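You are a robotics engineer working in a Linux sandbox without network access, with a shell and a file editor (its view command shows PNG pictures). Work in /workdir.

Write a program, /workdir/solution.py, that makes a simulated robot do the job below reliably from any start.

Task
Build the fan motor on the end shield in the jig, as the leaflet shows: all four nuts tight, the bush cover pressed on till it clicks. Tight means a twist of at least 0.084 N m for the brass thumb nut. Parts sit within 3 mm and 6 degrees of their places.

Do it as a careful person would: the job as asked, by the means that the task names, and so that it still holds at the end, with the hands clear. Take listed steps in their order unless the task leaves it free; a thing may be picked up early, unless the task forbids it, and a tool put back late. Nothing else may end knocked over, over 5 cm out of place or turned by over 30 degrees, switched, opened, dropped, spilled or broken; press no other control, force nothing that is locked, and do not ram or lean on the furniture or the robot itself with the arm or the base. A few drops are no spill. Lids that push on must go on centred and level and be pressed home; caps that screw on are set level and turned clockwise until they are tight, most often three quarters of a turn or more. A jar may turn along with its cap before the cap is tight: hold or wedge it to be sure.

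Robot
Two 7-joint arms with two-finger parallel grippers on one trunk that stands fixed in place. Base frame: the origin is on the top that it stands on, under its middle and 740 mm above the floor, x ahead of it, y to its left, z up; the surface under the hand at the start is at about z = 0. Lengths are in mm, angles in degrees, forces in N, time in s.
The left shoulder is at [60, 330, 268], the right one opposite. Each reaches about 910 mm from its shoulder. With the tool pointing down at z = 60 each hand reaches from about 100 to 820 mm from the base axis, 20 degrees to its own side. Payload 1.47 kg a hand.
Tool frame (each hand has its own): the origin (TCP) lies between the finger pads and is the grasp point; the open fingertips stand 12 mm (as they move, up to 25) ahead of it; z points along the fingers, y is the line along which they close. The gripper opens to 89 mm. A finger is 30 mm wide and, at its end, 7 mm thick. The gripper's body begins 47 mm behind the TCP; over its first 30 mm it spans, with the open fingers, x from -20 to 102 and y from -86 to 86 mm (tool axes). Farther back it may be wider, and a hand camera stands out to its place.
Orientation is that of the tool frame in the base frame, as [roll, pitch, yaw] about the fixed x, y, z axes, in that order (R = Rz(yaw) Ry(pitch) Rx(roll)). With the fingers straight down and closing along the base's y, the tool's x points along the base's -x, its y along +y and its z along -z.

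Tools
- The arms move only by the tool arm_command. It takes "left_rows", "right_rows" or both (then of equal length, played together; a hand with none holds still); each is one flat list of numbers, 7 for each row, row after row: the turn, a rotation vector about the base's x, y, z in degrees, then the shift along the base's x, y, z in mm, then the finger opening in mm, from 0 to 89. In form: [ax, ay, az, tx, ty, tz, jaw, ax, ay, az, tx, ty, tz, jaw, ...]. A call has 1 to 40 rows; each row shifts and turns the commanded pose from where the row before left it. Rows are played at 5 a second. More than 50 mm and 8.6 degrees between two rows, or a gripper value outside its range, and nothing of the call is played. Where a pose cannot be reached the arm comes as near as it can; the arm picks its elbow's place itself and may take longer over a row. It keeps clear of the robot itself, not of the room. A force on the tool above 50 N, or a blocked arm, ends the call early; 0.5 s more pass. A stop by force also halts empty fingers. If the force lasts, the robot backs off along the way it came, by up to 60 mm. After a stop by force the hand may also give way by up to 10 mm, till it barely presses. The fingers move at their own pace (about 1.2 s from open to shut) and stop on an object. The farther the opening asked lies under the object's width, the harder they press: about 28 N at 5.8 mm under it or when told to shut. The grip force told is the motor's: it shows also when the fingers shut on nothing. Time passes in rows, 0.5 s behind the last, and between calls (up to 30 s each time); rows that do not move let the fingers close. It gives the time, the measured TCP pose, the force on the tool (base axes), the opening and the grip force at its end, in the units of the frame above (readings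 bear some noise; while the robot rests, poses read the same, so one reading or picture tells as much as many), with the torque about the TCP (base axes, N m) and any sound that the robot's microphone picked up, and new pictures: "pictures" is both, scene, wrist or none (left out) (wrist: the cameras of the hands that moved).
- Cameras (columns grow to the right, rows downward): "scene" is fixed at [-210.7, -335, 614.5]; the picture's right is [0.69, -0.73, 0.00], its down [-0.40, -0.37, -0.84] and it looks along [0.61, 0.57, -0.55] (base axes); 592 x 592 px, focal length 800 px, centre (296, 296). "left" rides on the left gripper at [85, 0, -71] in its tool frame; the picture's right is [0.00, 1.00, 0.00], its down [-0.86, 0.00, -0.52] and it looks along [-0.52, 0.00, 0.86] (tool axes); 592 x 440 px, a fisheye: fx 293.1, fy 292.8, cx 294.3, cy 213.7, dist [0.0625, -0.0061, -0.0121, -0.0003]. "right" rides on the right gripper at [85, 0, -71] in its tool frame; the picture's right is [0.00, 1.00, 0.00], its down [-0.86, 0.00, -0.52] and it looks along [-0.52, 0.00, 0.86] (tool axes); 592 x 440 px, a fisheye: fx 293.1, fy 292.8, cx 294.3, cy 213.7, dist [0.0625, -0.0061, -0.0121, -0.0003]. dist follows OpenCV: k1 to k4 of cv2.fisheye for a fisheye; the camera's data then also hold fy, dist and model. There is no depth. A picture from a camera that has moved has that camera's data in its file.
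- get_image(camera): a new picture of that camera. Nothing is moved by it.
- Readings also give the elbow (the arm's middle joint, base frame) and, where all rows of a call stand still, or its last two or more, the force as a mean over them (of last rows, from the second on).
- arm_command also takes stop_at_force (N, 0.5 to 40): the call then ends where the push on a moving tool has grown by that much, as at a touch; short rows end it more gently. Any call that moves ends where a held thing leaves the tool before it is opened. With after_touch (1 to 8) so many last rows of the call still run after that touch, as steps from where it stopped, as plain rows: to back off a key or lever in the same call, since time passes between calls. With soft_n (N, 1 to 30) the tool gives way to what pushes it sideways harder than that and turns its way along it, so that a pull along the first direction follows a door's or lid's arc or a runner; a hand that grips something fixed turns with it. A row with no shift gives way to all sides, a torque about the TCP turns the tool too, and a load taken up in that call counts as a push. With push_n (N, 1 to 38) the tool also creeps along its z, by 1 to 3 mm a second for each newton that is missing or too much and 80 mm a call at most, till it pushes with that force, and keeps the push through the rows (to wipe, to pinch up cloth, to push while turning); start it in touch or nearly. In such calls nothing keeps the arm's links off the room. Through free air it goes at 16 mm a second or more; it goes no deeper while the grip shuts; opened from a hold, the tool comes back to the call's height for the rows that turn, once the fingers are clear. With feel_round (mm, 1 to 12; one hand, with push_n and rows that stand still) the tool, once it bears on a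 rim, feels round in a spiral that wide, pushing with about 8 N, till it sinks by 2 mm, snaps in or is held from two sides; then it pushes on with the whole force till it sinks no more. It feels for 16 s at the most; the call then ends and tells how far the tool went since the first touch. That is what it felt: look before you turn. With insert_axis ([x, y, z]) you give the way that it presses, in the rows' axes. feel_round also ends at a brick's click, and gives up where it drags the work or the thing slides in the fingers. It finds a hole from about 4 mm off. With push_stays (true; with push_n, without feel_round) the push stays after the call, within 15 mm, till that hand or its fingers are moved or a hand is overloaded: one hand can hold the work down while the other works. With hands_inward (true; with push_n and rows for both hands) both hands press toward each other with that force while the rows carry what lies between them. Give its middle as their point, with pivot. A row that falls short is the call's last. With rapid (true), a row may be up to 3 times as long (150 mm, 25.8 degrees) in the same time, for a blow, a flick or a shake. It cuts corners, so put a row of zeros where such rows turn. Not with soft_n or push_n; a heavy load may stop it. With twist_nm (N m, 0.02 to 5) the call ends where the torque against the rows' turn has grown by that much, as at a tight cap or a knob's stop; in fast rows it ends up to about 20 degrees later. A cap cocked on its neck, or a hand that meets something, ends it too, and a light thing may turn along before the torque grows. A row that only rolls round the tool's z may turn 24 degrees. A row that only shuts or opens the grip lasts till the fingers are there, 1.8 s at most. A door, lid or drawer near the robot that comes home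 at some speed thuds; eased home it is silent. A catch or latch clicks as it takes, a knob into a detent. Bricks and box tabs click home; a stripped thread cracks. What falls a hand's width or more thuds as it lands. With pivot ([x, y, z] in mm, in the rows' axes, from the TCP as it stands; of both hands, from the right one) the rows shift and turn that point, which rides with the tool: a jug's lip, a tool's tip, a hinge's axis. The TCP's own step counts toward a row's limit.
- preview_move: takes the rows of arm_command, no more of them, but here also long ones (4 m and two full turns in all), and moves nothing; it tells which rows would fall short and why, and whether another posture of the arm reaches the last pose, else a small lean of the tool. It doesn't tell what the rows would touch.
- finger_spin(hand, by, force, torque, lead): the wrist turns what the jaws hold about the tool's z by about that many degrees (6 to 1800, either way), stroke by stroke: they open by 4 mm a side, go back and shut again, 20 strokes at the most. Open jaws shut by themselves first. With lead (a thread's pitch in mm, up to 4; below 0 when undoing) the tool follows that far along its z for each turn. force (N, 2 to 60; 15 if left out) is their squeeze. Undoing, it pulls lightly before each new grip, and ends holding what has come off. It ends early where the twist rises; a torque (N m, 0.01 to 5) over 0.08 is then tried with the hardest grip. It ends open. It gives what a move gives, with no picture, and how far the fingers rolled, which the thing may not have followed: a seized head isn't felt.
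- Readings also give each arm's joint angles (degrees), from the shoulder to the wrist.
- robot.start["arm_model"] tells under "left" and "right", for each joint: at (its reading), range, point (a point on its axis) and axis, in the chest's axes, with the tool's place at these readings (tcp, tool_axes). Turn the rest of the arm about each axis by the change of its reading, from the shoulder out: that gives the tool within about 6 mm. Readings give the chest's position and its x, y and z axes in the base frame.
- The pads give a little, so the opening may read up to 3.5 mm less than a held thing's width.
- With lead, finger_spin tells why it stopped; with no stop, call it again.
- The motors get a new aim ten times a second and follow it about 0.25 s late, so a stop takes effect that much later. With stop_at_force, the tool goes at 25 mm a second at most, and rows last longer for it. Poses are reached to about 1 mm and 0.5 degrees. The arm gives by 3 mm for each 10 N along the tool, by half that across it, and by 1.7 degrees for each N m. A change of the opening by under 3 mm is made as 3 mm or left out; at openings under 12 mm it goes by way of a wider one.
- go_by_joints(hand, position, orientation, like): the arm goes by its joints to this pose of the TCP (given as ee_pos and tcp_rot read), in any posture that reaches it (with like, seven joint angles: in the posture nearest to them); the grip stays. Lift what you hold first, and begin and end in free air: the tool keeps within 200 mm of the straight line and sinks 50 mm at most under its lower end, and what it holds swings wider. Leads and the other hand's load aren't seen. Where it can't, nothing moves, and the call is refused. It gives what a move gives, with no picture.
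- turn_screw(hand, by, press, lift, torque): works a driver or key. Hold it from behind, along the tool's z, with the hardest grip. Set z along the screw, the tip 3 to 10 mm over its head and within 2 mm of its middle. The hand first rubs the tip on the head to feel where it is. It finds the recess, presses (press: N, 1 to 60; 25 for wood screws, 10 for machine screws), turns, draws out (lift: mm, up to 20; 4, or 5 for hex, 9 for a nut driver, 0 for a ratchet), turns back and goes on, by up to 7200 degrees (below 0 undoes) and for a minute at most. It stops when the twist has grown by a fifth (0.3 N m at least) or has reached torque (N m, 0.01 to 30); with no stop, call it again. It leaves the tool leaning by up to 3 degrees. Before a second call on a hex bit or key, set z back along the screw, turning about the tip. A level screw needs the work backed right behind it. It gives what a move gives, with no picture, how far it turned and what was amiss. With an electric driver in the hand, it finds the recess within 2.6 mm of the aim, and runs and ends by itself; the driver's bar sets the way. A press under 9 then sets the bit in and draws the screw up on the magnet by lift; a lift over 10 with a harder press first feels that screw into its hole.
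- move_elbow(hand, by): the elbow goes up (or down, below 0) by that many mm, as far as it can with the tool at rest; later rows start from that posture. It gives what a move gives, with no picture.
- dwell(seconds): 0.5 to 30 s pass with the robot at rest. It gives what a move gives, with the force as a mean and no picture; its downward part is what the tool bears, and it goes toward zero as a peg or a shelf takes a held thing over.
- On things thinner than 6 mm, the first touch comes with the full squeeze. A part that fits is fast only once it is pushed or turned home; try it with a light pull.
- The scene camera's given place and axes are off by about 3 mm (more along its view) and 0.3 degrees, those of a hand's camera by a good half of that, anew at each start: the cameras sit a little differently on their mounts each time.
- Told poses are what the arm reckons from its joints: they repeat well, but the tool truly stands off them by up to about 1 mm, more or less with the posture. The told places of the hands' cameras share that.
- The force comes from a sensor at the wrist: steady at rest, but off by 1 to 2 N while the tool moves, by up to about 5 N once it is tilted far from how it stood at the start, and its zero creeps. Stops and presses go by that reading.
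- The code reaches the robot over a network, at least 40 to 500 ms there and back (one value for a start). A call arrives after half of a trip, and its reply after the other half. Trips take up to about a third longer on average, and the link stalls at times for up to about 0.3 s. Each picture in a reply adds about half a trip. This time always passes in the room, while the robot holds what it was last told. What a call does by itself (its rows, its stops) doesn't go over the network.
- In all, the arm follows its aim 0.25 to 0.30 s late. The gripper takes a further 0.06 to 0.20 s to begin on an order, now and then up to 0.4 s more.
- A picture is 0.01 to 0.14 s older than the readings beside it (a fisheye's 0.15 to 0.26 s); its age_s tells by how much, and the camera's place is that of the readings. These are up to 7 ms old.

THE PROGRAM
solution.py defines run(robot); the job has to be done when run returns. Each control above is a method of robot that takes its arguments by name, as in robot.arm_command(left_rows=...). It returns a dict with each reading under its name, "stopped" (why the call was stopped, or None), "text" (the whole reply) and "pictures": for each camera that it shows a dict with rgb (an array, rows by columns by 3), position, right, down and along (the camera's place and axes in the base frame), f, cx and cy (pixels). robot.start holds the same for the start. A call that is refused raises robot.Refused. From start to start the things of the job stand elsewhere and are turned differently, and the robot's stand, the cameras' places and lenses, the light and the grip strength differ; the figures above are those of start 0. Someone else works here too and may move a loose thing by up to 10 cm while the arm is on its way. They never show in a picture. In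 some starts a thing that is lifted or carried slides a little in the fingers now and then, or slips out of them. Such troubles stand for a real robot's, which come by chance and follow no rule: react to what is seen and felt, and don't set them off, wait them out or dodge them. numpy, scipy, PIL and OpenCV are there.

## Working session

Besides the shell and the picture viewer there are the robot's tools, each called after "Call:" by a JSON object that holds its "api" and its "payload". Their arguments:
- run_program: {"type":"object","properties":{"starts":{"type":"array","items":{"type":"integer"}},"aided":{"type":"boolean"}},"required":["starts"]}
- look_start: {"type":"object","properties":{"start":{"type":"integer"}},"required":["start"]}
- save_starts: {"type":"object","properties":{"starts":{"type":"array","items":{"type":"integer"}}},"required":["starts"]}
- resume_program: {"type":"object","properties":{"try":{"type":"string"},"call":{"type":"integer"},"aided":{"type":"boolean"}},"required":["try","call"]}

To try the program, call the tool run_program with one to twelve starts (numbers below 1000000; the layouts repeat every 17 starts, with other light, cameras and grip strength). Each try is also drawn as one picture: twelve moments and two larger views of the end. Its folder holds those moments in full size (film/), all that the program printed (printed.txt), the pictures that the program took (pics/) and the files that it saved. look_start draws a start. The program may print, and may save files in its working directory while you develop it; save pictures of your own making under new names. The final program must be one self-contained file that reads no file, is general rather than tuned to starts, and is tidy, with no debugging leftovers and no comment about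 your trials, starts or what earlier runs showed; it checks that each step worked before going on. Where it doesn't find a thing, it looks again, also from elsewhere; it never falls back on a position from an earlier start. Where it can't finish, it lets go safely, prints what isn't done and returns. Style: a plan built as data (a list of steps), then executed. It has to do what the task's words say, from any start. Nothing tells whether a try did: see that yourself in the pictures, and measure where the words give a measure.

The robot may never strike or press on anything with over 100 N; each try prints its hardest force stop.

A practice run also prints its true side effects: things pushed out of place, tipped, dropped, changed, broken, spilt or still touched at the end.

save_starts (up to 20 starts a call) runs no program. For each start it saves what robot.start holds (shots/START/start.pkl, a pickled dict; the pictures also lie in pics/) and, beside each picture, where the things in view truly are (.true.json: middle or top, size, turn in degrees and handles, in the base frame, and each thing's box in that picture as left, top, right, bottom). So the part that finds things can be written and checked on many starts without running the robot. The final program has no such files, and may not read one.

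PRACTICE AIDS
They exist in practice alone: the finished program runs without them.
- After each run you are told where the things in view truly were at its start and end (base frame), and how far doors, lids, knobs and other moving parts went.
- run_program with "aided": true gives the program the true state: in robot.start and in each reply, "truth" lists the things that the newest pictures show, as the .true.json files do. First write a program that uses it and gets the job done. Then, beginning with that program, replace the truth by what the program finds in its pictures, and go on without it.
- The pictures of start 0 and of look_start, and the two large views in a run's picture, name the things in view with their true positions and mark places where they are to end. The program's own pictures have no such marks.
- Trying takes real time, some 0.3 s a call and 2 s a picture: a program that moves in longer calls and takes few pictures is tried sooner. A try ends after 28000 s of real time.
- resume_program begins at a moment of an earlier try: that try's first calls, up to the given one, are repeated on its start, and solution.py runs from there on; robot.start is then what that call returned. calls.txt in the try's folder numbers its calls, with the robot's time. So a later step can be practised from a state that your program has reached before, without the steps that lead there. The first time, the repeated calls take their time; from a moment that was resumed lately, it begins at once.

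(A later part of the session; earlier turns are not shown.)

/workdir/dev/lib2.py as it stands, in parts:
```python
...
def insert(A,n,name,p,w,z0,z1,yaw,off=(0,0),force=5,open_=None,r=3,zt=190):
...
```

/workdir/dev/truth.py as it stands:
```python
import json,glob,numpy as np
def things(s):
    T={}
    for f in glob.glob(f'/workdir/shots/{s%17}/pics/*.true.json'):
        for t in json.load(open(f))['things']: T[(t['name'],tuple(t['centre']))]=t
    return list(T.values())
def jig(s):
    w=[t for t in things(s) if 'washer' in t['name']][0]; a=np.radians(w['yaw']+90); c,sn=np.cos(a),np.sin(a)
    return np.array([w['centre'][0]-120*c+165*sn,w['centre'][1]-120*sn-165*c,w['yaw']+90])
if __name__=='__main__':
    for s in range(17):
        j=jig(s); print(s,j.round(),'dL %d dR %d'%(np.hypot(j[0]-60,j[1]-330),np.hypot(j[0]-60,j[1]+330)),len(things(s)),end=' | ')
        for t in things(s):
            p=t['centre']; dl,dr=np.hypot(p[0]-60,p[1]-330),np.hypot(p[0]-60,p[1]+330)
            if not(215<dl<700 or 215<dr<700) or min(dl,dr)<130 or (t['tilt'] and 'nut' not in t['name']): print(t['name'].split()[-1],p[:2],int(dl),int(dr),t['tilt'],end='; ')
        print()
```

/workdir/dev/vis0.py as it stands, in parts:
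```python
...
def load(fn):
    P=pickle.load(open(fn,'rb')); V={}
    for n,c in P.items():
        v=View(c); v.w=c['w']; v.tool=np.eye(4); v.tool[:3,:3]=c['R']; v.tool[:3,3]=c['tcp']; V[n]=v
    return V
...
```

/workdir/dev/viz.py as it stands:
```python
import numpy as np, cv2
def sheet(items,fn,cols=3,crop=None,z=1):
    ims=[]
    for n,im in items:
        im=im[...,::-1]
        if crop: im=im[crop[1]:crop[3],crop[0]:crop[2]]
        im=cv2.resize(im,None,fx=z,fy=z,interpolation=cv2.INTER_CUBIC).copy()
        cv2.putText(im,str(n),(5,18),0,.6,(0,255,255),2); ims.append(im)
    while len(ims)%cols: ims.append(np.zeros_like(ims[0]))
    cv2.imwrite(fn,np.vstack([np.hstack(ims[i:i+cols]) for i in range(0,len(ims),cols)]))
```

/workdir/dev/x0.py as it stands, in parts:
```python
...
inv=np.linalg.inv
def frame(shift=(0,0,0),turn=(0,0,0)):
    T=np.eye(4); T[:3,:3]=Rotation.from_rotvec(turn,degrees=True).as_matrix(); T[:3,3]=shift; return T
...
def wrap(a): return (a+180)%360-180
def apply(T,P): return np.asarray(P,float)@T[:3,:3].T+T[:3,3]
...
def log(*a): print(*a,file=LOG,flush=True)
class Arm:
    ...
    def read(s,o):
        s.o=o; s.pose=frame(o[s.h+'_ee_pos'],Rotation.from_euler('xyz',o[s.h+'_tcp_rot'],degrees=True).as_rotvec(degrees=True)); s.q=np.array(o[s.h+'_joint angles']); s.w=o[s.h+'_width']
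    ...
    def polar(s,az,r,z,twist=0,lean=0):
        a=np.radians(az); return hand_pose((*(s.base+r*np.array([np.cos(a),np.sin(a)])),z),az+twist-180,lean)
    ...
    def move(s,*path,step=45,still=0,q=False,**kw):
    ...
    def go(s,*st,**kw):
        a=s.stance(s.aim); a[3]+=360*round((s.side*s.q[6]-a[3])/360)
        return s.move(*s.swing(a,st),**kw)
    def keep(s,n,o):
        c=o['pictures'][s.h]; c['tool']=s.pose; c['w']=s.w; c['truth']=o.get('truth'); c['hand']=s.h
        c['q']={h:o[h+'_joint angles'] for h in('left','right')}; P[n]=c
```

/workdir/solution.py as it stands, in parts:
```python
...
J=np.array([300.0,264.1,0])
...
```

```bash
cd /workdir && cat dev/vis0.py dev/lib1.py dev/lib2.py dev/e10.py dev/e7.py dev/kin.py; ls runs runs/010_start17 runs/012_start0 shots/0 shots/0/pics
```

```text
import numpy as np, cv2, pickle
from scipy.spatial.transform import Rotation
def unit(v):
    v=np.asarray(v,float); return v/np.linalg.norm(v,axis=-1,keepdims=True)
def frame(shift=(0,0,0),turn=(0,0,0)):
    T=np.eye(4); T[:3,:3]=Rotation.from_rotvec(turn,degrees=True).as_matrix(); T[:3,3]=shift; return T
def apply(T,P): return np.asarray(P,float)@T[:3,:3].T+T[:3,3]
inv=np.linalg.inv
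class View:
    def __init__(s,pic):
        s.rgb=pic['rgb']; s.f=np.array([pic['f'],pic.get('fy',pic['f'])]); s.c=np.array([pic['cx'],pic['cy']]); s.k=pic.get('dist')
        s.told=np.eye(4); s.told[:3,:3]=Rotation.from_matrix(np.array([pic['right'],pic['down'],pic['along']]).T).as_matrix(); s.told[:3,3]=pic['position']
        s.pose=s.told
        im=cv2.GaussianBlur(s.rgb.astype(np.float32),(0,0),0.7)
        s.gx=cv2.Sobel(im,-1,1,0,scale=1/8); s.gy=cv2.Sobel(im,-1,0,1,scale=1/8)
    def pix(s,q):
        r=np.hypot(q[...,0],q[...,1]); th=np.arctan2(r,q[...,2]); k=s.k; t2=th*th
        g=th*(1+t2*(k[0]+t2*(k[1]+t2*(k[2]+t2*k[3]))))/np.maximum(r,1e-9)
        return s.c+s.f*q[...,:2]*g[...,None]
    def project(s,P): return s.pix(apply(inv(s.pose),P))
def sample(im,uv):
    uv=uv.astype(np.float32); return cv2.remap(im,uv[...,0],uv[...,1],cv2.INTER_CUBIC)
def circle(x,y,r,z,n):
    a=(np.arange(n)+.5)*2*np.pi/n; c,s=np.cos(a),np.sin(a)
    return np.c_[x+r*c,y+r*s,np.full(n,z)],np.c_[-s,c,0*a]
def line(a,b,n):
    a=np.array(a,float);b=np.array(b,float); t=(np.arange(n)+1)[:,None]/(n+1)
    return a+t*(b-a),np.tile(unit(b-a),(n,1))
def rect(x0,x1,y0,y1,z,n):
    c=[(x0,y0,z),(x1,y0,z),(x1,y1,z),(x0,y1,z)]
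    return [line(c[i],c[(i+1)%4],n) for i in range(4)]
def outline(shape,eye):
    out=[]
    for kind,n,*d in shape:
        if kind=='cyl':
            x,y,r,z0,z1=d; out+=[circle(x,y,r,z0,n),circle(x,y,r,z1,n)]
            e=eye[:2]-[x,y]; a=np.arctan2(e[1],e[0]); h=np.arccos(min(1,r/np.hypot(*e)))
            for b in (a+h,a-h):
                p=(x+r*np.cos(b),y+r*np.sin(b)); out.append(line((*p,z0),(*p,z1),n//3 if r>3 else n*2))
        elif kind=='box':
            x0,x1,y0,y1,z0,z1=d; out+=rect(x0,x1,y0,y1,z0,n)+rect(x0,x1,y0,y1,z1,n)
            out+=[line((x,y,z0),(x,y,z1),n//3) for x in (x0,x1) for y in (y0,y1)]
        elif kind=='ring': out.append(circle(*d,n))
        elif kind=='rect': out+=rect(*d,n)
        elif kind=='line': out.append(line(d[:3],d[3:],n))
    return np.vstack([o[0] for o in out]),np.vstack([o[1] for o in out])
def hidden(shape,P,eye,grow=-0.15):
    D=eye-P; D=np.where(abs(D)<1e-6,1e-6,D); hit=np.zeros(len(P),bool)
    for kind,n,*d in shape:
        if kind in('box','sbox'):
            lo=(np.array(d[0::2])-grow-P)/D; hi=(np.array(d[1::2])+grow-P)/D
            t0=np.minimum(lo,hi).max(1); t1=np.maximum(lo,hi).min(1)
        elif kind in('cyl','scyl'):
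            x,y,r,z0,z1=d; q=P[:,:2]-[x,y]; a=(D[:,:2]**2).sum(1); b=(q*D[:,:2]).sum(1)/a
            s=b*b-((q*q).sum(1)-(r+grow)**2)/a; root=np.sqrt(np.maximum(s,0))
            lo=(z0-grow-P[:,2])/D[:,2]; hi=(z1+grow-P[:,2])/D[:,2]
            t0=np.maximum(-b-root,np.minimum(lo,hi)); t1=np.minimum(-b+root,np.maximum(lo,hi))
        else: continue
        hit|=(t1>t0)&(t1>0)&(t0<1)
    return hit
def find_edges(v,uv,nrm,reach):
    s=np.arange(-reach,reach+.01,.5); G=uv[:,None]+s[None,:,None]*nrm[:,None]
    gx,gy=sample(v.gx,G),sample(v.gy,G); nx,ny=nrm[:,0,None,None],nrm[:,1,None,None]
    g=np.linalg.norm(gx*nx+gy*ny,axis=-1); t=np.linalg.norm(gy*nx-gx*ny,axis=-1)
    peak=(g[:,1:-1]>=g[:,:-2])&(g[:,1:-1]>=g[:,2:])&(g[:,1:-1]>1.5*t[:,1:-1])
    sc=peak*g[:,1:-1]*np.exp(-.5*(s[1:-1]/(reach*.6))**2); k=sc.argmax(1)+1; i=np.arange(len(k))
    a,b,c=g[i,k-1],g[i,k],g[i,k+1]; off=s[k]+.25*(a-c)/np.minimum(a-2*b+c,-1e-6)
    return off,np.where(sc.max(1)>0,b,0)
def fingers(w):
    tip=12+np.sqrt(55**2-(w/2-9)**2)-42.04
    return [('sbox',0,-16.5,16.5,w/2-1,w/2+15,tip-70,tip+1.5),('sbox',0,-16.5,16.5,-w/2-15,-w/2+1,tip-70,tip+1.5),('sbox',0,-25,25,-90,90,-150,-25)]
def fit(views,build,x0,sig,reaches=(6,4,3,2,2),dbg=None):
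    """build(x,i)-> shape, part pose, camera pose"""
    x=np.array(x0,float); sig=np.array(sig,float)
    for reach in reaches:
        data=[]
        for i,v in enumerate(views):
            sh,T,C=build(x,i); M=inv(C)@T; eye=inv(M)[:3,3]; P,Tg=outline(sh,eye)
            ok=~hidden(sh,P,eye)
            if hasattr(v,'tool') and not getattr(v,'nofing',0):
                K=inv(v.tool)@T; ok&=~hidden(fingers(v.w),apply(K,P),apply(K,eye))
            uv=v.pix(apply(M,P)); t=unit(v.pix(apply(M,P+.1*Tg))-uv); n=np.c_[-t[:,1],t[:,0]]
            ok&=(uv>6).all(1)&(uv<[586,434]).all(1)
            off,g=find_edges(v,uv[ok],n[ok],reach)
            data.append((ok,uv[ok]+off[:,None]*n[ok],n[ok],g**2/(g**2+36)))
        def res(x):
            r=[]
            for i,v in enumerate(views):
                sh,T,C=build(x,i); M=inv(C)@T; P,_=outline(sh,inv(M)[:3,3]); ok,e,n,w=data[i]
                r.append(((v.pix(apply(M,P[ok]))-e)*n).sum(1))
            return np.concatenate(r)
        w0=np.concatenate([d[3] for d in data]); r0=res(x)
        J=np.array([(res(x+.01*e)-r0)/.01 for e in np.eye(len(x))]).T; dx=np.zeros(len(x))
        for _ in range(8):
            r=r0+J@dx; w=w0/(1+(r/(reach*.2))**2)**2/.3**2
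            H=J.T@(w[:,None]*J)+np.diag(sig**-2.); dx-=np.linalg.solve(H,J.T@(w*r)+(x+dx-x0)/sig**2)
        x=x+dx
    r=r0+J@dx
    if dbg is not None:
        for i,v in enumerate(views):
            sh,T,C=build(x,i); M=inv(C)@T; P,_=outline(sh,inv(M)[:3,3]); ok,e,n,w=data[i]
            dbg.append((v,v.pix(apply(M,P[ok])),e,w))
    return x,np.sqrt(np.diag(inv(H))),np.sum(w0*(abs(r)<.7))/len(r),np.median(abs(r[w0>.5]))
def load(fn):
    P=pickle.load(open(fn,'rb')); V={}
    for n,c in P.items():
        v=View(c); v.w=c['w']; v.tool=np.eye(4); v.tool[:3,:3]=c['R']; v.tool[:3,3]=c['tcp']; V[n]=v
    return V
def draw(dbg,z=4,size=None):
    ims=[]
    for v,uv,e,w in dbg:
        lo=np.floor(uv.min(0)-8).astype(int); hi=np.ceil(uv.max(0)+8).astype(int); c=(lo+hi)/2; h=max(hi-lo)/2; k=size/(2*h)
        A=np.array([[k,0,-k*(c[0]-h)],[0,k,-k*(c[1]-h)]]); im=cv2.warpAffine(v.rgb,A,(size,size),flags=cv2.INTER_CUBIC)
        im=(255*(im/255.)**.7).astype(np.uint8)
        for p,q,ww in zip(uv,e,w):
            good=ww>.3 and np.linalg.norm(p-q)<.7
            cv2.circle(im,tuple(np.round((A@[*p,1])*16).astype(int)),16,(0,255,255) if good else (255,0,255),-1,cv2.LINE_AA,4)
        ims.append(('',im))
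    return ims
LOG=open('log.txt','w')
def log(*a): print(*a,file=LOG,flush=True)
DOWN=np.diag([-1.,1,-1])
def RZ(a): return Rot.from_euler('z',a,degrees=True).as_matrix()
def RY(a): return Rot.from_euler('y',a,degrees=True).as_matrix()
def RX(a): return Rot.from_euler('x',a,degrees=True).as_matrix()
def tip(w): return 12+np.sqrt(55**2-(w/2-9)**2)-42.04
P={}
class Arm:
    def __init__(s,robot,hand):
        s.r=robot; s.h=hand; s.read(robot.start); s.jaw=min(88.,s.w); s.sync()
    def sync(s): s.cp=s.p.copy(); s.cR=s.R.copy()
    def read(s,o):
        s.o=o; s.p=np.array(o[s.h+'_ee_pos']); s.R=Rot.from_euler('xyz',o[s.h+'_tcp_rot'],degrees=True).as_matrix()
        s.F=np.array(o[s.h+'_contact_force']); s.w=o[s.h+'_width']
    def extra(s,o):
        return [l for l in o['text'].split('\n') if not l.startswith(('left_','right_','chest','clock','left joints','right joints','truth'))]
    def go(s,p=None,R=None,jaw=None,step=45,ang=8,still=0,q=False,**kw):
        p=s.cp if p is None else np.array(p,float); R=s.cR if R is None else R
        if jaw is not None: s.jaw=jaw
        rv=Rot.from_matrix(R@s.cR.T).as_rotvec(degrees=True); d=p-s.cp
        n=int(max(1,np.ceil(np.linalg.norm(d)/step),np.ceil(np.linalg.norm(rv)/ang))); n=min(n,40-still)
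        rows=[float(x) for x in list(rv/n)+list(d/n)+[s.jaw]]*n+[0,0,0,0,0,0,float(s.jaw)]*still
        o=s.r.arm_command(**{s.h+'_rows':rows},**kw); s.read(o); s.cp=p.copy(); s.cR=R.copy()
        e=np.degrees(Rot.from_matrix(R@s.R.T).magnitude()); bad=o['stopped'] or np.linalg.norm(p-s.p)>2 or e>1
        if bad or not q: log(s.h[0],o['clock'],np.round(p,1),'err',np.round(s.p-p,1),round(e,1),'F',s.F,'w',s.w,o[s.h+'_finger_force'],s.extra(o))
        if bad: s.sync()
        return o
    def yaw(s): return (np.degrees(np.arctan2(-s.cR[1,0],-s.cR[0,0])))%360-360
    def travel(s,p,yaw,z=190,tilt=0,jaw=None):
        s.go([*s.cp[:2],max(z,s.cp[2])],q=True); y0=s.yaw()
        if y0<-359: y0=0
        if abs(yaw-y0)>120: s.go((s.cp+[*p[:2],z])/2,RZ((yaw+y0)/2)@DOWN,q=True)
        s.go([*p[:2],z],RZ(yaw)@RY(tilt)@DOWN,jaw=jaw,q=True); s.go(p,q=True)
    def snap(s,n):
        o=s.go(still=2,q=True,pictures='wrist'); c=o['pictures'][s.h]; c['tcp']=s.p.copy(); c['R']=s.R.copy(); c['w']=s.w; c['truth']=o.get('truth'); P[n]=c
        pickle.dump(P,open('P.pkl','wb')); return c
    def truth(s,name):
        o=s.r.get_image(camera='scene')
        for t in o.get('truth',[]):
            if name in t['name'] and np.hypot(*(np.array(t['centre'][:2])-s.p[:2]))<60: log('   T',t['name'],t['centre'],t['yaw'],t['tilt'],t['foot_top_z'])
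    def call(s,name,**kw):
        o=getattr(s.r,name)(**kw); s.read(o); s.sync(); log(name,kw,o['clock'],s.p,o[s.h+'_tcp_rot'],'F',s.F,o[s.h+'_moment'],'w',s.w,s.extra(o)); return o
def tr(c,name):
    for t in c['truth'] or []:
        if name in t['name']: log('   T',t['name'],t['centre'],t['yaw'],t['tilt'],t['foot_top_z'])
J=np.array([300.0,264.1,0])
def pick(A,n,p,w,ztip,yaw,open_=None,squeeze=0):
    o=open_ or w+12
    A.travel([*p,ztip+tip(w)+45],yaw,jaw=o); A.snap(n+'_a'); A.go([*p,ztip+tip(w)],step=10,stop_at_force=6); A.snap(n+'_b')
    A.go(jaw=squeeze); A.go(A.cp+[0,0,35]); A.snap(n+'_c')
def put(A,n,name,p,w,ztip0,ztip1,yaw,force=5,open_=None):
    A.travel([*p,max(ztip0+tip(w)+4,0)+30],yaw); A.snap(n+'_d'); A.go([*p,ztip0+tip(w)+3],step=10,stop_at_force=4); A.snap(n+'_e')
    o=A.go([*p,ztip1+tip(w)],step=1.5,stop_at_force=force); log('   tip z',A.p[2]-tip(w),'wanted',ztip1)
    tr(A.snap(n+'_f'),name)
    A.go(jaw=open_ or w+8); A.go([*A.cp[:2],175],step=15); tr(A.snap(n+'_g'),name)
def settle(A,p,n=4,tol=.25):
    p=np.array(p,float); es=[]
    for i in range(n):
        e=p-A.p; es.append(np.round(e,1).tolist())
        if np.linalg.norm(e[:2])<tol: break
        A.go(A.cp+[e[0],e[1],0],q=True)
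    log('   settle',es,np.round(p-A.p,1))
def feel(A,r=3,push=8,rows=3):
    o=A.r.arm_command(**{A.h+'_rows':[0,0,0,0,0,0,float(A.jaw)]*rows},push_n=push,feel_round=r); A.read(o); A.sync()
    log('   feel',o['clock'],A.p,o[A.h+'_tcp_rot'],'F',A.F,A.extra(o)); return o
def grab(A,n,p,w,ztip,yaw,open_=None,squeeze=0,hover=45):
    o=open_ or w+12
    A.travel([*p,ztip+tip(w)+hover],yaw,jaw=o); A.snap(n+'_a'); A.go([*p,ztip+tip(w)],step=10,stop_at_force=6); settle(A,[*p,0],2); A.snap(n+'_b')
    A.go(jaw=squeeze); A.go(A.cp+[0,0,40]); A.snap(n+'_c')
def insert(A,n,name,p,w,z0,z1,yaw,off=(0,0),force=5,open_=None,r=3,zt=190):
    p=np.array(p[:2])+off
    A.travel([*p,z0+tip(w)+25],yaw,z=zt); A.snap(n+'_d'); A.go([*p,z0+tip(w)+3],step=10,stop_at_force=4); settle(A,[*p,0]); A.snap(n+'_e')
    A.go([*A.cp[:2],z1+tip(w)-3],step=2,stop_at_force=force); log('   tip z',round(A.p[2]-tip(w),1),'touch',z0,'wanted',z1)
    if A.p[2]-tip(w)>z1+2.5:
        feel(A,r); log('   tip z',round(A.p[2]-tip(w),1))
    if A.p[2]-tip(w)>z1+2.5:
        A.go([*A.cp[:2],z1+tip(w)-3],step=2,stop_at_force=force); log('   tip z',round(A.p[2]-tip(w),1))
    tr(A.snap(n+'_f'),name)
    A.go(jaw=open_ or w+8); A.go([*A.cp[:2],zt],step=15); tr(A.snap(n+'_g'),name)
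def push(A,n,rows=6):
    o=A.r.arm_command(**{A.h+'_rows':[0,0,0,0,0,0,float(A.jaw)]*rows},push_n=n); A.read(o); A.sync()
    log('   push',n,o['clock'],A.p,'tip',round(A.p[2]-tip(A.w),1),'F',A.F,A.w,A.extra(o),[k for k in o if not k.startswith(('left','right'))]); return o
def run(robot):
    L=Arm(robot,'left')
    t=standup(L,'n1',(231,-35),96-360,(440,-10),-72); log(t)
    assert t['tilt']<20
    grab(L,'nut',t['centre'][:2],13,7,-180)
    p=J[:2]+[.3,0]+[-23,-23]
    L.travel([*p,96+7+25+3],-180,z=200)
    L.go([*p,85+7+25],step=1,stop_at_force=4); log('nut bottom',L.p[2]-32); L.truth('nut')
    if L.p[2]-32>90: feel(L,2.5,6); log('nut bottom',L.p[2]-32); L.truth('nut')
    for k in range(3):
        o=L.call('finger_spin',hand='left',by=1800,lead=.7,torque=.12); log(o['stopped'],[k for k in o if not k.startswith(('left','right'))],o['left_joint angles']); L.truth('nut')
        if 'stopped:' in o['text']: break
    L.jaw=21; L.go(jaw=0); L.snap('nut_g')
    o=L.r.arm_command(left_rows=[0,0,-2,0,0,0,0]*20,twist_nm=.12); L.read(o); L.sync(); log(o['left_tcp_rot'],o['left_moment'],L.extra(o)); L.truth('nut')
    L.go(jaw=21); L.go(L.cp+[0,0,60])
    L.go(L.cp,RZ(-180)@DOWN) if abs(L.o['left_joint angles'][6])<100 else L.call('go_by_joints',hand='left',position=[330,230,220],orientation=[180,0,0],like=[20,-25,0,135,0,70,0])
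    grab(L,'bush2',(218,439),16,6.5,-150)
    insert(L,'bush2','bronze',J,16,127+6.5,85.5+6.5,-180,off=(1.3,0),zt=210)
    grab(L,'felt2',(420,539),27,20.5,-90,squeeze=25.5)
    insert(L,'felt2','felt',J,27,127.5,89.5,-180,off=(.5,0),open_=32,zt=210)
    L.go([*J[:2],100+25],jaw=19,step=20); L.go([*J[:2],90+25],step=1,stop_at_force=3); log('felt top',L.p[2]-25); L.go([*J[:2],170])
    grab(L,'cover',(174,169),34,8,-220)
    p=J[:2]+[.5,0]
    L.travel([*p,127+8+24.4+25],-180,z=210); L.snap('cover_d'); L.go([*p,127+8+24.4+3],step=10,stop_at_force=4)
    L.go([*p,85+8+24.4-2],step=2,stop_at_force=5); log('cover bottom',L.p[2]-32.4); L.truth('cover')
    for n in (10,20,30,38):
        o=push(L,n); L.truth('cover')
        if 'click' in o['text']: break
    L.go(jaw=42); L.go([*L.cp[:2],200],step=15); L.truth('cover')
    grab(L,'collar',(365,139),18,8,-200)
    insert(L,'collar','collar',J,18,127+8,101.5+8,-180,off=(1.3,0),zt=210)
    L.truth('')
def standup(A,n,p,yaw,spot,az,tilt=68):
    R=RZ(yaw)@DOWN; u=11
    q=np.array([*p,0])+R[:,0]*u
    A.travel([*q[:2],70],yaw,jaw=25); A.snap(n+'_a'); A.go([*q[:2],1.8+tip(13)],step=10,stop_at_force=6)
    A.go(jaw=0); held=A.R.T@(np.array([*p,6.8])-A.p); log('held',held); A.go(A.cp+[0,0,40]); A.snap(n+'_c')
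    A.travel([*spot,120],az-95)
    R=RZ(az-95)@RY(tilt)@DOWN
    A.go(np.array([*spot,60])-R@held,R); log(A.o['left_joint angles'],A.o['left_elbow']); A.go(np.array([*spot,16])-R@held,step=10,stop_at_force=4)
    A.go(np.array([*spot,6])-R@held,step=1,stop_at_force=2); log('nut z',A.p+A.R@held); A.snap(n+'_d'); A.truth('nut')
    A.go(jaw=26); A.snap(n+'_e'); A.truth('nut')
    A.go(A.cp+[0,0,70],step=15); A.go([*spot,120],RZ(az-95)@DOWN)
    o=A.r.get_image(camera='scene')
    return min((t for t in o['truth'] if 'nut' in t['name']),key=lambda t:np.hypot(*(np.array(t['centre'][:2])-spot)))
def run(robot):
    L=Arm(robot,'left')
    t=standup(L,'n1',(231,-35),96-360,(429,72),-35); log(t)
    assert t['tilt']<20
    grab(L,'nut',t['centre'][:2],13,8,-180)
    p=J[:2]+[.5,0]+[-23,-23]
    L.travel([*p,96+8+25+25],-180,z=200); L.snap('nut_d'); L.go([*p,96+8+25+3],step=10,stop_at_force=4); L.snap('nut_e')
    L.go([*p,85+8+25],step=1,stop_at_force=4); log('nut bottom',L.p[2]-33); L.truth('nut')
    feel(L,3); log('nut bottom',L.p[2]-33); L.truth('nut'); L.snap('nut_f')
    L.call('finger_spin',hand='left',by=720,lead=.7,torque=.1); L.truth('nut'); L.snap('nut_g')
import numpy as np, pickle
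from scipy.spatial.transform import Rotation as Rot
def frame(shift=(0,0,0),turn=(0,0,0)):
    T=np.eye(4); T[:3,:3]=Rot.from_rotvec(turn,degrees=True).as_matrix(); T[:3,3]=shift; return T
def hand_pose(p,yaw,lean=0): return frame(p,(0,0,yaw))@frame(turn=(0,180+lean,0))
class Kin:
    def __init__(s,m):
        s.at=np.array(m['at']); s.pt=np.array(m['point'])+[0,0,268]; s.ax=np.array(m['axis']); s.rng=np.array(m['range'])
        s.T=np.eye(4); s.T[:3,:3]=np.array(m['tool_axes']).T; s.T[:3,3]=np.array(m['tcp'])+[0,0,268]
    def fk(s,q):
        M=np.eye(4); P=[];A=[]
        for p,a,d in zip(s.pt,s.ax,q-s.at):
            P.append(M[:3,:3]@p+M[:3,3]); A.append(M[:3,:3]@a); M=M@frame(p,a*d)@frame(-p)
        return M@s.T,np.array(P),np.array(A)
    def ik(s,T,q,n=30):
        q=np.array(q,float)
        for _ in range(n):
            M,P,A=s.fk(q); e=np.r_[T[:3,3]-M[:3,3],200*Rot.from_matrix(T[:3,:3]@M[:3,:3].T).as_rotvec()]
            J=np.vstack([np.cross(A,M[:3,3]-P).T,200*A.T]); Jp=J.T@np.linalg.inv(J@J.T+100*np.eye(6))
            z=np.zeros(7); z[2]=-np.radians(q[2])*.5
            q+=np.degrees(np.clip(Jp@e+z-Jp@J@z,-.3,.3))
        return q,np.linalg.norm(e),P
if __name__=='__main__':
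    np.set_printoptions(precision=0,suppress=True,linewidth=200)
    s=pickle.load(open('/workdir/shots/0/start.pkl','rb')); K=Kin(s['arm_model']['left'])
    print(K.fk(np.array([17.1,45.1,22.0,147.5,0.3,-77.5,-16.7]))[:2])
    for r in (300,400,500):
      for rel in (-180,-135,-110,-90,-70,-45,-20):
        q=[0,10,0,70,0,60,0]
        for y in np.linspace(-180,rel,4): q,e,P=K.ik(hand_pose((60+r,330,25),y),q)
        q0=q
        for l in np.linspace(0,70,6): q,e,P=K.ik(hand_pose((60+r,330,25),rel,l),q)
        print(r,rel,q0,q,round(e,1),'j6',P[5],'elbow',P[3])
runs:
002_start0
003_start0
004_start3
005_start0
006_start0
007_start0
008_start0
009_start0
010_start17
010_start18
010_start19
010_start20
010_start21
010_start22
011_start0
012_start0

runs/010_start17:
P.pkl
calls.txt
film
film.png
log.txt
pics
printed.txt
solution.py

runs/012_start0:
P.pkl
calls.txt
film
film.png
log.txt
pics
printed.txt
solution.py

shots/0:
pics
start.pkl

shots/0/pics:
000_left.json
000_left.png
000_left.true.json
000_right.json
000_right.png
000_right.true.json
000_scene.json
000_scene.png
000_scene.true.json
```

View /workdir/start0/pics/000_scene.png

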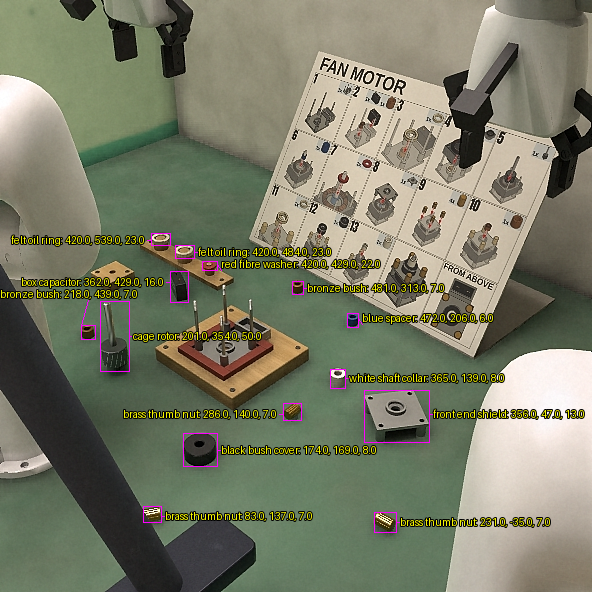

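```bash
cd /workdir && cat > dev/v1.py <<'E'
import sys,pickle; sys.path.insert(0,'/workdir/dev')
from viz import sheet
P=pickle.load(open(f'/workdir/runs/010_start{sys.argv[1]}/P.pkl','rb'))
sheet([(n,c['rgb']) for n,c in P.items() if n[0] in 'lr'],'/workdir/dev/a.png')
print({k:(v if k not in('rgb','truth') else '') for k,v in P['l-60'].items()})
E
python dev/v1.py 17; python dev/truth.py; python -c "
import sys; sys.path.insert(0,'dev')
from truth import things
for t in things(0): print(t)"
```

```text
{'position': array([256.4, -12.2, 389.3]), 'right': array([-0.8683, -0.4961, -0.0032]), 'down': array([-0.4767,  0.8328,  0.2813]), 'along': array([-0.137 ,  0.2457, -0.9596]), 'f': 293.1, 'cx': 294.3, 'cy': 213.7, 'fy': 292.8, 'dist': array([ 0.0625, -0.0061, -0.0121, -0.0003]), 'model': 'fisheye', 'age_s': 0.215, 'rgb': '', 'tool': array([[ 4.78799405e-01, -8.68181518e-01,  1.30429985e-01,
         2.24600000e+02],
       [-8.39424717e-01, -4.96235300e-01, -2.21622813e-01,
         4.39000000e+01],
       [ 2.57132793e-01, -3.37328203e-03, -9.66370192e-01,
         2.99800000e+02],
       [ 0.00000000e+00,  0.00000000e+00,  0.00000000e+00,
         1.00000000e+00]]), 'w': 88.8, 'truth': '', 'hand': 'left', 'q': {'left': [30.0, -46.3, 22.4, 144.4, 20.8, 65.8, -18.6], 'right': [1.8, -56.0, 7.9, 146.3, 8.9, 74.7, -9.2]}}
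0 [300. 264.   0.] dL 248 dR 640 16 | bush [218.0, 439.0] 191 785 0; 
1 [250.  14.   0.] dL 368 dR 392 16 | rotor [109.0, 252.0] 92 584 0; 
2 [300.  64.   0.] dL 358 dR 461 16 | rotor [339.0, 226.0] 297 622 90; 
3 [250. 214.   0.] dL 222 dR 576 16 | shield [238.0, 379.0] 184 731 0; 
4 [328. 187. -45.] dL 304 dR 582 16 | rotor [420.0, 327.0] 360 749 90; 
5 [328. 187. -45.] dL 304 dR 582 16 | 
6 [200.  64.   0.] dL 300 dR 418 16 | bush [-37.0, 288.0] 105 625 0; nut [165.0, -322.0] 660 105 90; 
7 [300. 164.   0.] dL 291 dR 549 16 | bush [246.0, 417.0] 205 769 0; 
8 [328. 186. -45.] dL 304 dR 581 16 | shield [161.0, 270.0] 117 608 0; 
9 [300.  64.   0.] dL 358 dR 461 16 | rotor [404.0, 268.0] 349 689 90; 
10 [250. 114.   0.] dL 287 dR 482 16 | rotor [406.0, 71.0] 432 529 90; 
11 [328. 186. -45.] dL 304 dR 581 16 | 
12 [300.  64.   0.] dL 358 dR 461 16 | stator [194.0, 388.0] 146 730 0; 
13 [250.  14.   0.] dL 368 dR 392 16 | bush [100.0, 256.0] 84 587 0; 
14 [328. 187. -45.] dL 304 dR 582 16 | nut [266.0, 355.0] 207 715 90; 
15 [250. 314.   0.] dL 190 dR 671 16 | bush [157.0, 246.0] 128 584 0; stator [28.0, 498.0] 171 828 0; rotor [106.0, 502.0] 178 833 0; nut [221.0, 440.0] 194 786 90; 
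16 [300. 164.   0.] dL 291 dR 549 16 | spacer [104.0, 212.0] 125 543 0; 
{'name': 'bronze bush', 'centre': [481.0, 313.0, 7.0], 'size': [16.0, 16.0, 13.0], 'yaw': 42.0, 'tilt': 0, 'foot_top_z': [0.0, 13.0], 'box': [161, 170, 175, 183]}
{'name': 'felt oil ring', 'centre': [420.0, 539.0, 23.0], 'size': [27.0, 27.0, 6.0], 'yaw': -90.0, 'tilt': 0, 'foot_top_z': [20.0, 26.0], 'box': [317, 125, 340, 147]}
{'name': 'bronze bush', 'centre': [218.0, 439.0, 7.0], 'size': [16.0, 16.0, 13.0], 'yaw': -13.0, 'tilt': 0, 'foot_top_z': [0.0, 13.0], 'box': [234, -38, 252, -22]}
{'name': 'felt oil ring', 'centre': [420.0, 484.0, 23.0], 'size': [27.0, 27.0, 6.0], 'yaw': -90.0, 'tilt': 0, 'foot_top_z': [20.0, 26.0], 'box': [274, 124, 296, 147]}
{'name': 'wound stator', 'centre': [295.0, 611.0, 21.0], 'size': [58.0, 58.0, 41.0], 'yaw': -144.0, 'tilt': 0, 'foot_top_z': [0.0, 41.0], 'box': [355, -4, 433, 75]}
{'name': 'cage rotor', 'centre': [201.0, 354.0, 50.0], 'size': [31.0, 31.0, 99.0], 'yaw': -20.0, 'tilt': 0, 'foot_top_z': [0.0, 99.0], 'box': [121, -69, 193, -12]}
{'name': 'blue spacer', 'centre': [472.0, 206.0, 6.0], 'size': [15.0, 15.0, 12.0], 'yaw': 69.0, 'tilt': 0, 'foot_top_z': [0.0, 12.0], 'box': [100, 167, 112, 181]}
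{'name': 'red fibre washer', 'centre': [420.0, 429.0, 22.0], 'size': [21.0, 21.0, 3.0], 'yaw': -90.0, 'tilt': 0, 'foot_top_z': [20.0, 23.0], 'box': [232, 127, 250, 144]}
{'name': 'front end shield', 'centre': [356.0, 47.0, 13.0], 'size': [58.0, 58.0, 25.0], 'yaw': 53.0, 'tilt': 0, 'foot_top_z': [0.0, 25.0], 'box': [-1, 84, 40, 146]}
{'name': 'white shaft collar', 'centre': [365.0, 139.0, 8.0], 'size': [18.0, 18.0, 16.0], 'yaw': 116.0, 'tilt': 0, 'foot_top_z': [0.0, 16.0], 'box': [48, 104, 65, 121]}
{'name': 'box capacitor', 'centre': [362.0, 429.0, 16.0], 'size': [36.0, 15.0, 31.0], 'yaw': -116.0, 'tilt': 0, 'foot_top_z': [0.0, 31.0], 'box': [220, 76, 256, 103]}
{'name': 'brass thumb nut', 'centre': [435.0, -57.0, 7.0], 'size': [13.0, 13.0, 17.0], 'yaw': 103.0, 'tilt': 90, 'foot_top_z': [0.0, 13.0], 'box': [-5, 159, 5, 169]}
{'name': 'brass thumb nut', 'centre': [231.0, -35.0, 7.0], 'size': [13.0, 13.0, 17.0], 'yaw': 96.0, 'tilt': 90, 'foot_top_z': [0.0, 13.0], 'box': [-24, 49, -10, 65]}
{'name': 'brass thumb nut', 'centre': [286.0, 140.0, 7.0], 'size': [13.0, 13.0, 17.0], 'yaw': 2.0, 'tilt': 90, 'foot_top_z': [0.0, 13.0], 'box': [40, 52, 56, 70]}
{'name': 'brass thumb nut', 'centre': [83.0, 137.0, 7.0], 'size': [13.0, 13.0, 17.0], 'yaw': -33.0, 'tilt': 90, 'foot_top_z': [0.0, 13.0], 'box': [31, -73, 57, -46]}
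{'name': 'black bush cover', 'centre': [174.0, 169.0, 8.0], 'size': [34.0, 34.0, 16.0], 'yaw': -139.0, 'tilt': 0, 'foot_top_z': [0.0, 17.0], 'box': [34, -39, 78, 7]}
```

View /workdir/dev/a.png

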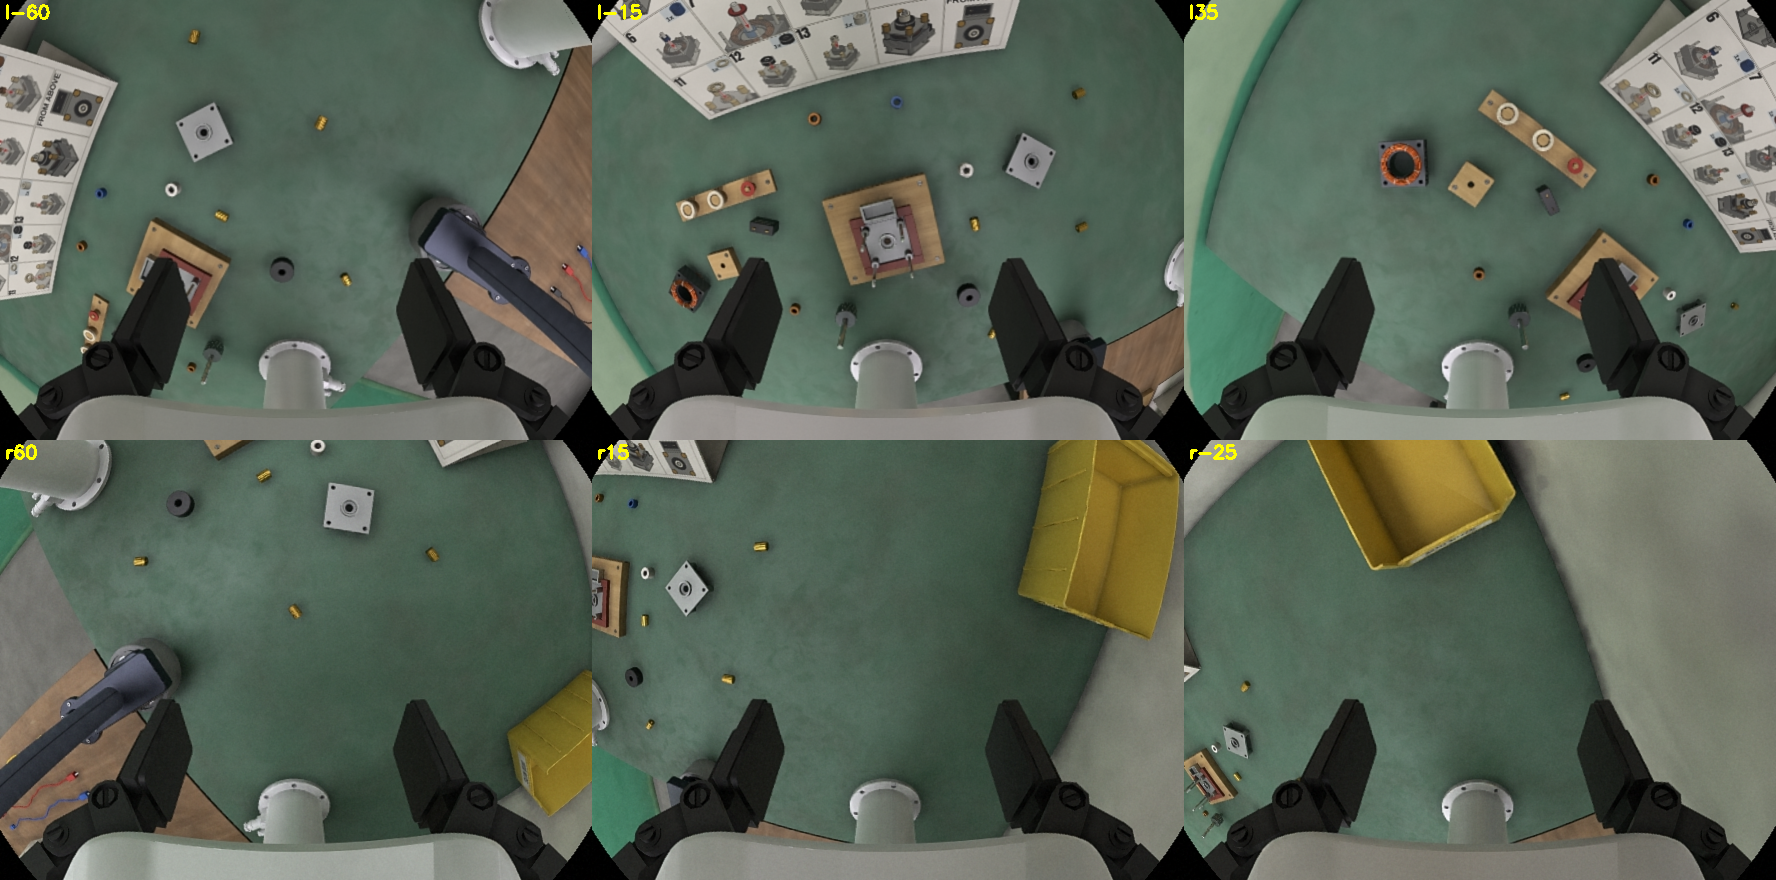

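```bash
cd /workdir && cat dev/e6.py dev/e9.py | cut -c1-260; cat > dev/e11.py <<'E'
def run(robot):
    L,R=Arm(robot,'left'),Arm(robot,'right')
    w=[t for t in robot.start['truth'] if 'washer' in t['name']][0]; J=frame((*w['centre'][:2],0),(0,0,w['yaw']+90))@frame((-120,-165,0))
    def free(T): 
        q=apply(inv(J)@T,[[130,0,-80],[0,100,-60],[0,-100,-60]]); return q[:,0].max()<410 and q[:,1].max()<600
    def home(A,az):
        T=A.polar(az,270,340,0,0)
        A.read(robot.go_by_joints(hand=A.h,position=T[:3,3].tolist(),orientation=Rotation.from_matrix(T[:3,:3]).as_euler('xyz',degrees=True).tolist(),like=[-A.side*az,-25,0,135,0,70,0])); A.aim=T
    for A in (R,L):
        A.move(frame((0,0,max(5,345-A.pose[2,3])))@A.pose,q=True); home(A,15 if A is R else -15)
    TH={}
    for A,azs in ((L,(-60,-15,35)),(R,(60,15,-25))):
        for az in azs:
            for r in (330,280,240):
                if free(A.polar(az,r,300,0,15)):
                    o=A.go(az,r,300,0,15,still=2,pictures='wrist',q=True); A.keep(f'{A.h[0]}{az}',o)
                    for t in o['truth']: TH[(t['name'],tuple(t['centre']))]=t
                    break
        A.go(A.side*20 if free(A.polar(A.side*20,280,330,0,0)) else 15,280,330,0,0,q=True)
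    P['J']=J; P['model']=robot.start['arm_model']
    tall=[np.array(t['centre'][:2]) for t in TH.values() if 'rotor' in t['name'] and t['tilt']<45]+[J[:2,3]]
    n=0
    for A in (L,R):
        for t in [*TH.values(),dict(name='jig',centre=J[:3,3],foot_top_z=[0,70],tilt=0,size=[74])]:
            p=np.array(t['centre'][:2]); r=np.linalg.norm(p-A.base); ro=np.linalg.norm(p-A.base*[1,-1])
            if not 190<r<600 or (ro<r and t['name']!='jig') or np.linalg.norm(p)<190: continue
            az=A.az(p); z=t['foot_top_z'][1]+60
            if t['name']!='jig' and min(np.linalg.norm(p-q) for q in tall if np.linalg.norm(p-q)>3)<125: z=max(z,95)
            tw=[0] if t['name']!='jig' else [-90,0,90]
            if 'nut' in t['name']: tw=[a for a in (wrap(t['yaw']-az+180),wrap(t['yaw']-az)) if abs(a)<135]
            for a in tw:
                T=A.polar(az,r,z,a,0); q=apply(inv(J)@T,[[115,0,-75],[0,75,-45],[0,-75,-45]])
                if (q[:,0]-q[:,2]*.5).max()>170: continue
                A.jaw=min(88,t['size'][0]+14)
                A.go(az,r,180,a,0,q=True); o=A.move(T,step=15,still=2,pictures='wrist',q=True,stop_at_force=6); A.keep(f'c{n}',o); P[f'c{n}']['of']=t; n+=1
                if o['stopped']: log(t['name'],o['stopped'])
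                A.move(A.polar(az,r,180,a,0),q=True)
        A.jaw=88; A.go(A.side*20 if free(A.polar(A.side*20,280,330,0,0)) else 15,280,330,0,0,q=True)
    pickle.dump(P,open('P.pkl','wb')); log('real',time.time()-T0,A.o['clock'])
E
cat dev/x0.py dev/e11.py > solution.py
```

```text
def run(robot):
    L=Arm(robot,'left'); R=Arm(robot,'right')
    R.go([300,-300,300],RZ(-90)@DOWN)
    L.go([380,350,250],RZ(-20)@DOWN)
    grab(L,'cap',(361.7,428.9),15,15,-116.4)
    insert(L,'cap','capac',(346,264.1),15,35+15,24+15,-90,off=(1.2,1))
    grab(L,'bush',(480.7,313.1),16,6.5,-90)
    insert(L,'bush','bronze',J,16,28+6.5,24+6.5,-180,off=(1,1))
    grab(L,'felt',(420,484),27,20.5,-90,squeeze=25.5)
    insert(L,'felt','felt',J,27,37.5,28.5,-180,open_=32)
    grab(L,'stator',(294.6,611.1),58,14,-144.1,open_=72)
    insert(L,'stator','stator',J,58,96+14-8,32+14,-180,off=(1,0),force=8,zt=200)
    grab(L,'rotor',(201,354),8,80,-180,open_=24,hover=35)
    insert(L,'rotor','rotor',J,8,73+80-14,24+80,-180,off=(1,0),zt=250)
    grab(L,'spacer',(472,206),15,6,-90)
    insert(L,'spacer','spacer',J,15,123+6,76,-180,off=(1,0),zt=210)
    grab(L,'washer',(420,429),21,20.6,-90)
    insert(L,'washer','washer',J,21,123+.6,76,-180,off=(1,0),zt=210)
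    grab(L,'front',(356,47),58,14,-127,open_=72)
    insert(L,'front','front',J,58,123+14-17,63.5+14,-180,off=(1,0),zt=210)
import re
def prev(A,path,step=45):
    rows=A.rows(path,step=step,ang=30); t=A.r.preview_move(**{A.h+'_rows':rows[:40].ravel().tolist()})['text']; return t,len(rows)
def row(a,b,j=30):
    return list(Rotation.from_matrix(b[:3,:3]@a[:3,:3].T).as_rotvec(degrees=True))+list(b[:3,3]-a[:3,3])+[j]
def prv(A,poses):
    poses=[A.aim]+poses; return A.r.preview_move(**{A.h+'_rows':[float(x) for a,b in zip(poses,poses[1:]) for x in row(a,b)]})['text']
def home(A,az,r=330,z=300):
    T=A.polar(az,r,z); o=A.r.go_by_joints(hand=A.h,position=T[:3,3].tolist(),orientation=Rotation.from_matrix(T[:3,:3]).as_euler('xyz',degrees=True).tolist(),like=[-A.side*az,-25,0,135,0,70,0]); A.read(o); A.aim=A.pose
    log('home',o['clock'],A.q); A.move(T,q=True)
def run(robot):
    L,R=Arm(robot,'left'),Arm(robot,'right')
    home(R,-30); home(L,-20)
    log('pole',prv(L,[hand_pose((150,100,300),-220),hand_pose((50,30,300),-270),hand_pose((-20,0,300),-270),hand_pose((-60,0,300),-270)]))
    log('bracket',prv(L,[hand_pose((150,100,300),-220),hand_pose((50,0,300),-270)]+[hand_pose((50,0,z),-270) for z in (200,160,140,130,120,110,100)]))
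    for az in (-20,90):
        for tw in (0,45,90,135,-90):
            out=[]
            for lean,z in ((0,35),(0,110),(0,250)):
                rs=list(range(260,100,-10))
                t=prv(L,[L.polar(az/2-10,330,300,tw/2),L.polar(az,300,300,tw),L.polar(az,270,z,tw,lean)]+[L.polar(az,r,z,tw,lean) for r in rs])
                m=re.search(r'row (\d+)[^(]*\(([^;)]*)',t); out.append((rs[int(m[1])-4] if int(m[1])>3 else 'early',m[2][:30]) if m else t[:30])
            log('inner',az,tw,out)
    for lean in (-10,-20,-30):
        rs=list(range(260,80,-10))
        t=prv(L,[L.polar(-20,270,35,0,lean)]+[L.polar(-20,r,35,0,lean) for r in rs]); log('lean',lean,t[:260])
    for z in (35,150,250):
        rs=list(range(600,830,10))
        t=prv(L,[L.polar(-20,500,z)]+[L.polar(-20,r,z) for r in rs]); log('outer',z,t[:160])
    for r,tw in ((450,45),(450,60),(450,75),(380,60),(520,60),(450,-60),(520,-85)):
        az=-50 if tw>0 else -60
        L.go(az,r,170,tw,0,q=True); L.go(az,r,170,tw,68); L.go(az,r,130,tw,68,q=True); L.go(az,r,170,tw,0); 
        if abs(L.q[2])>35: L.go(az,330,300,0,0,q=True); home(L,-40)
```

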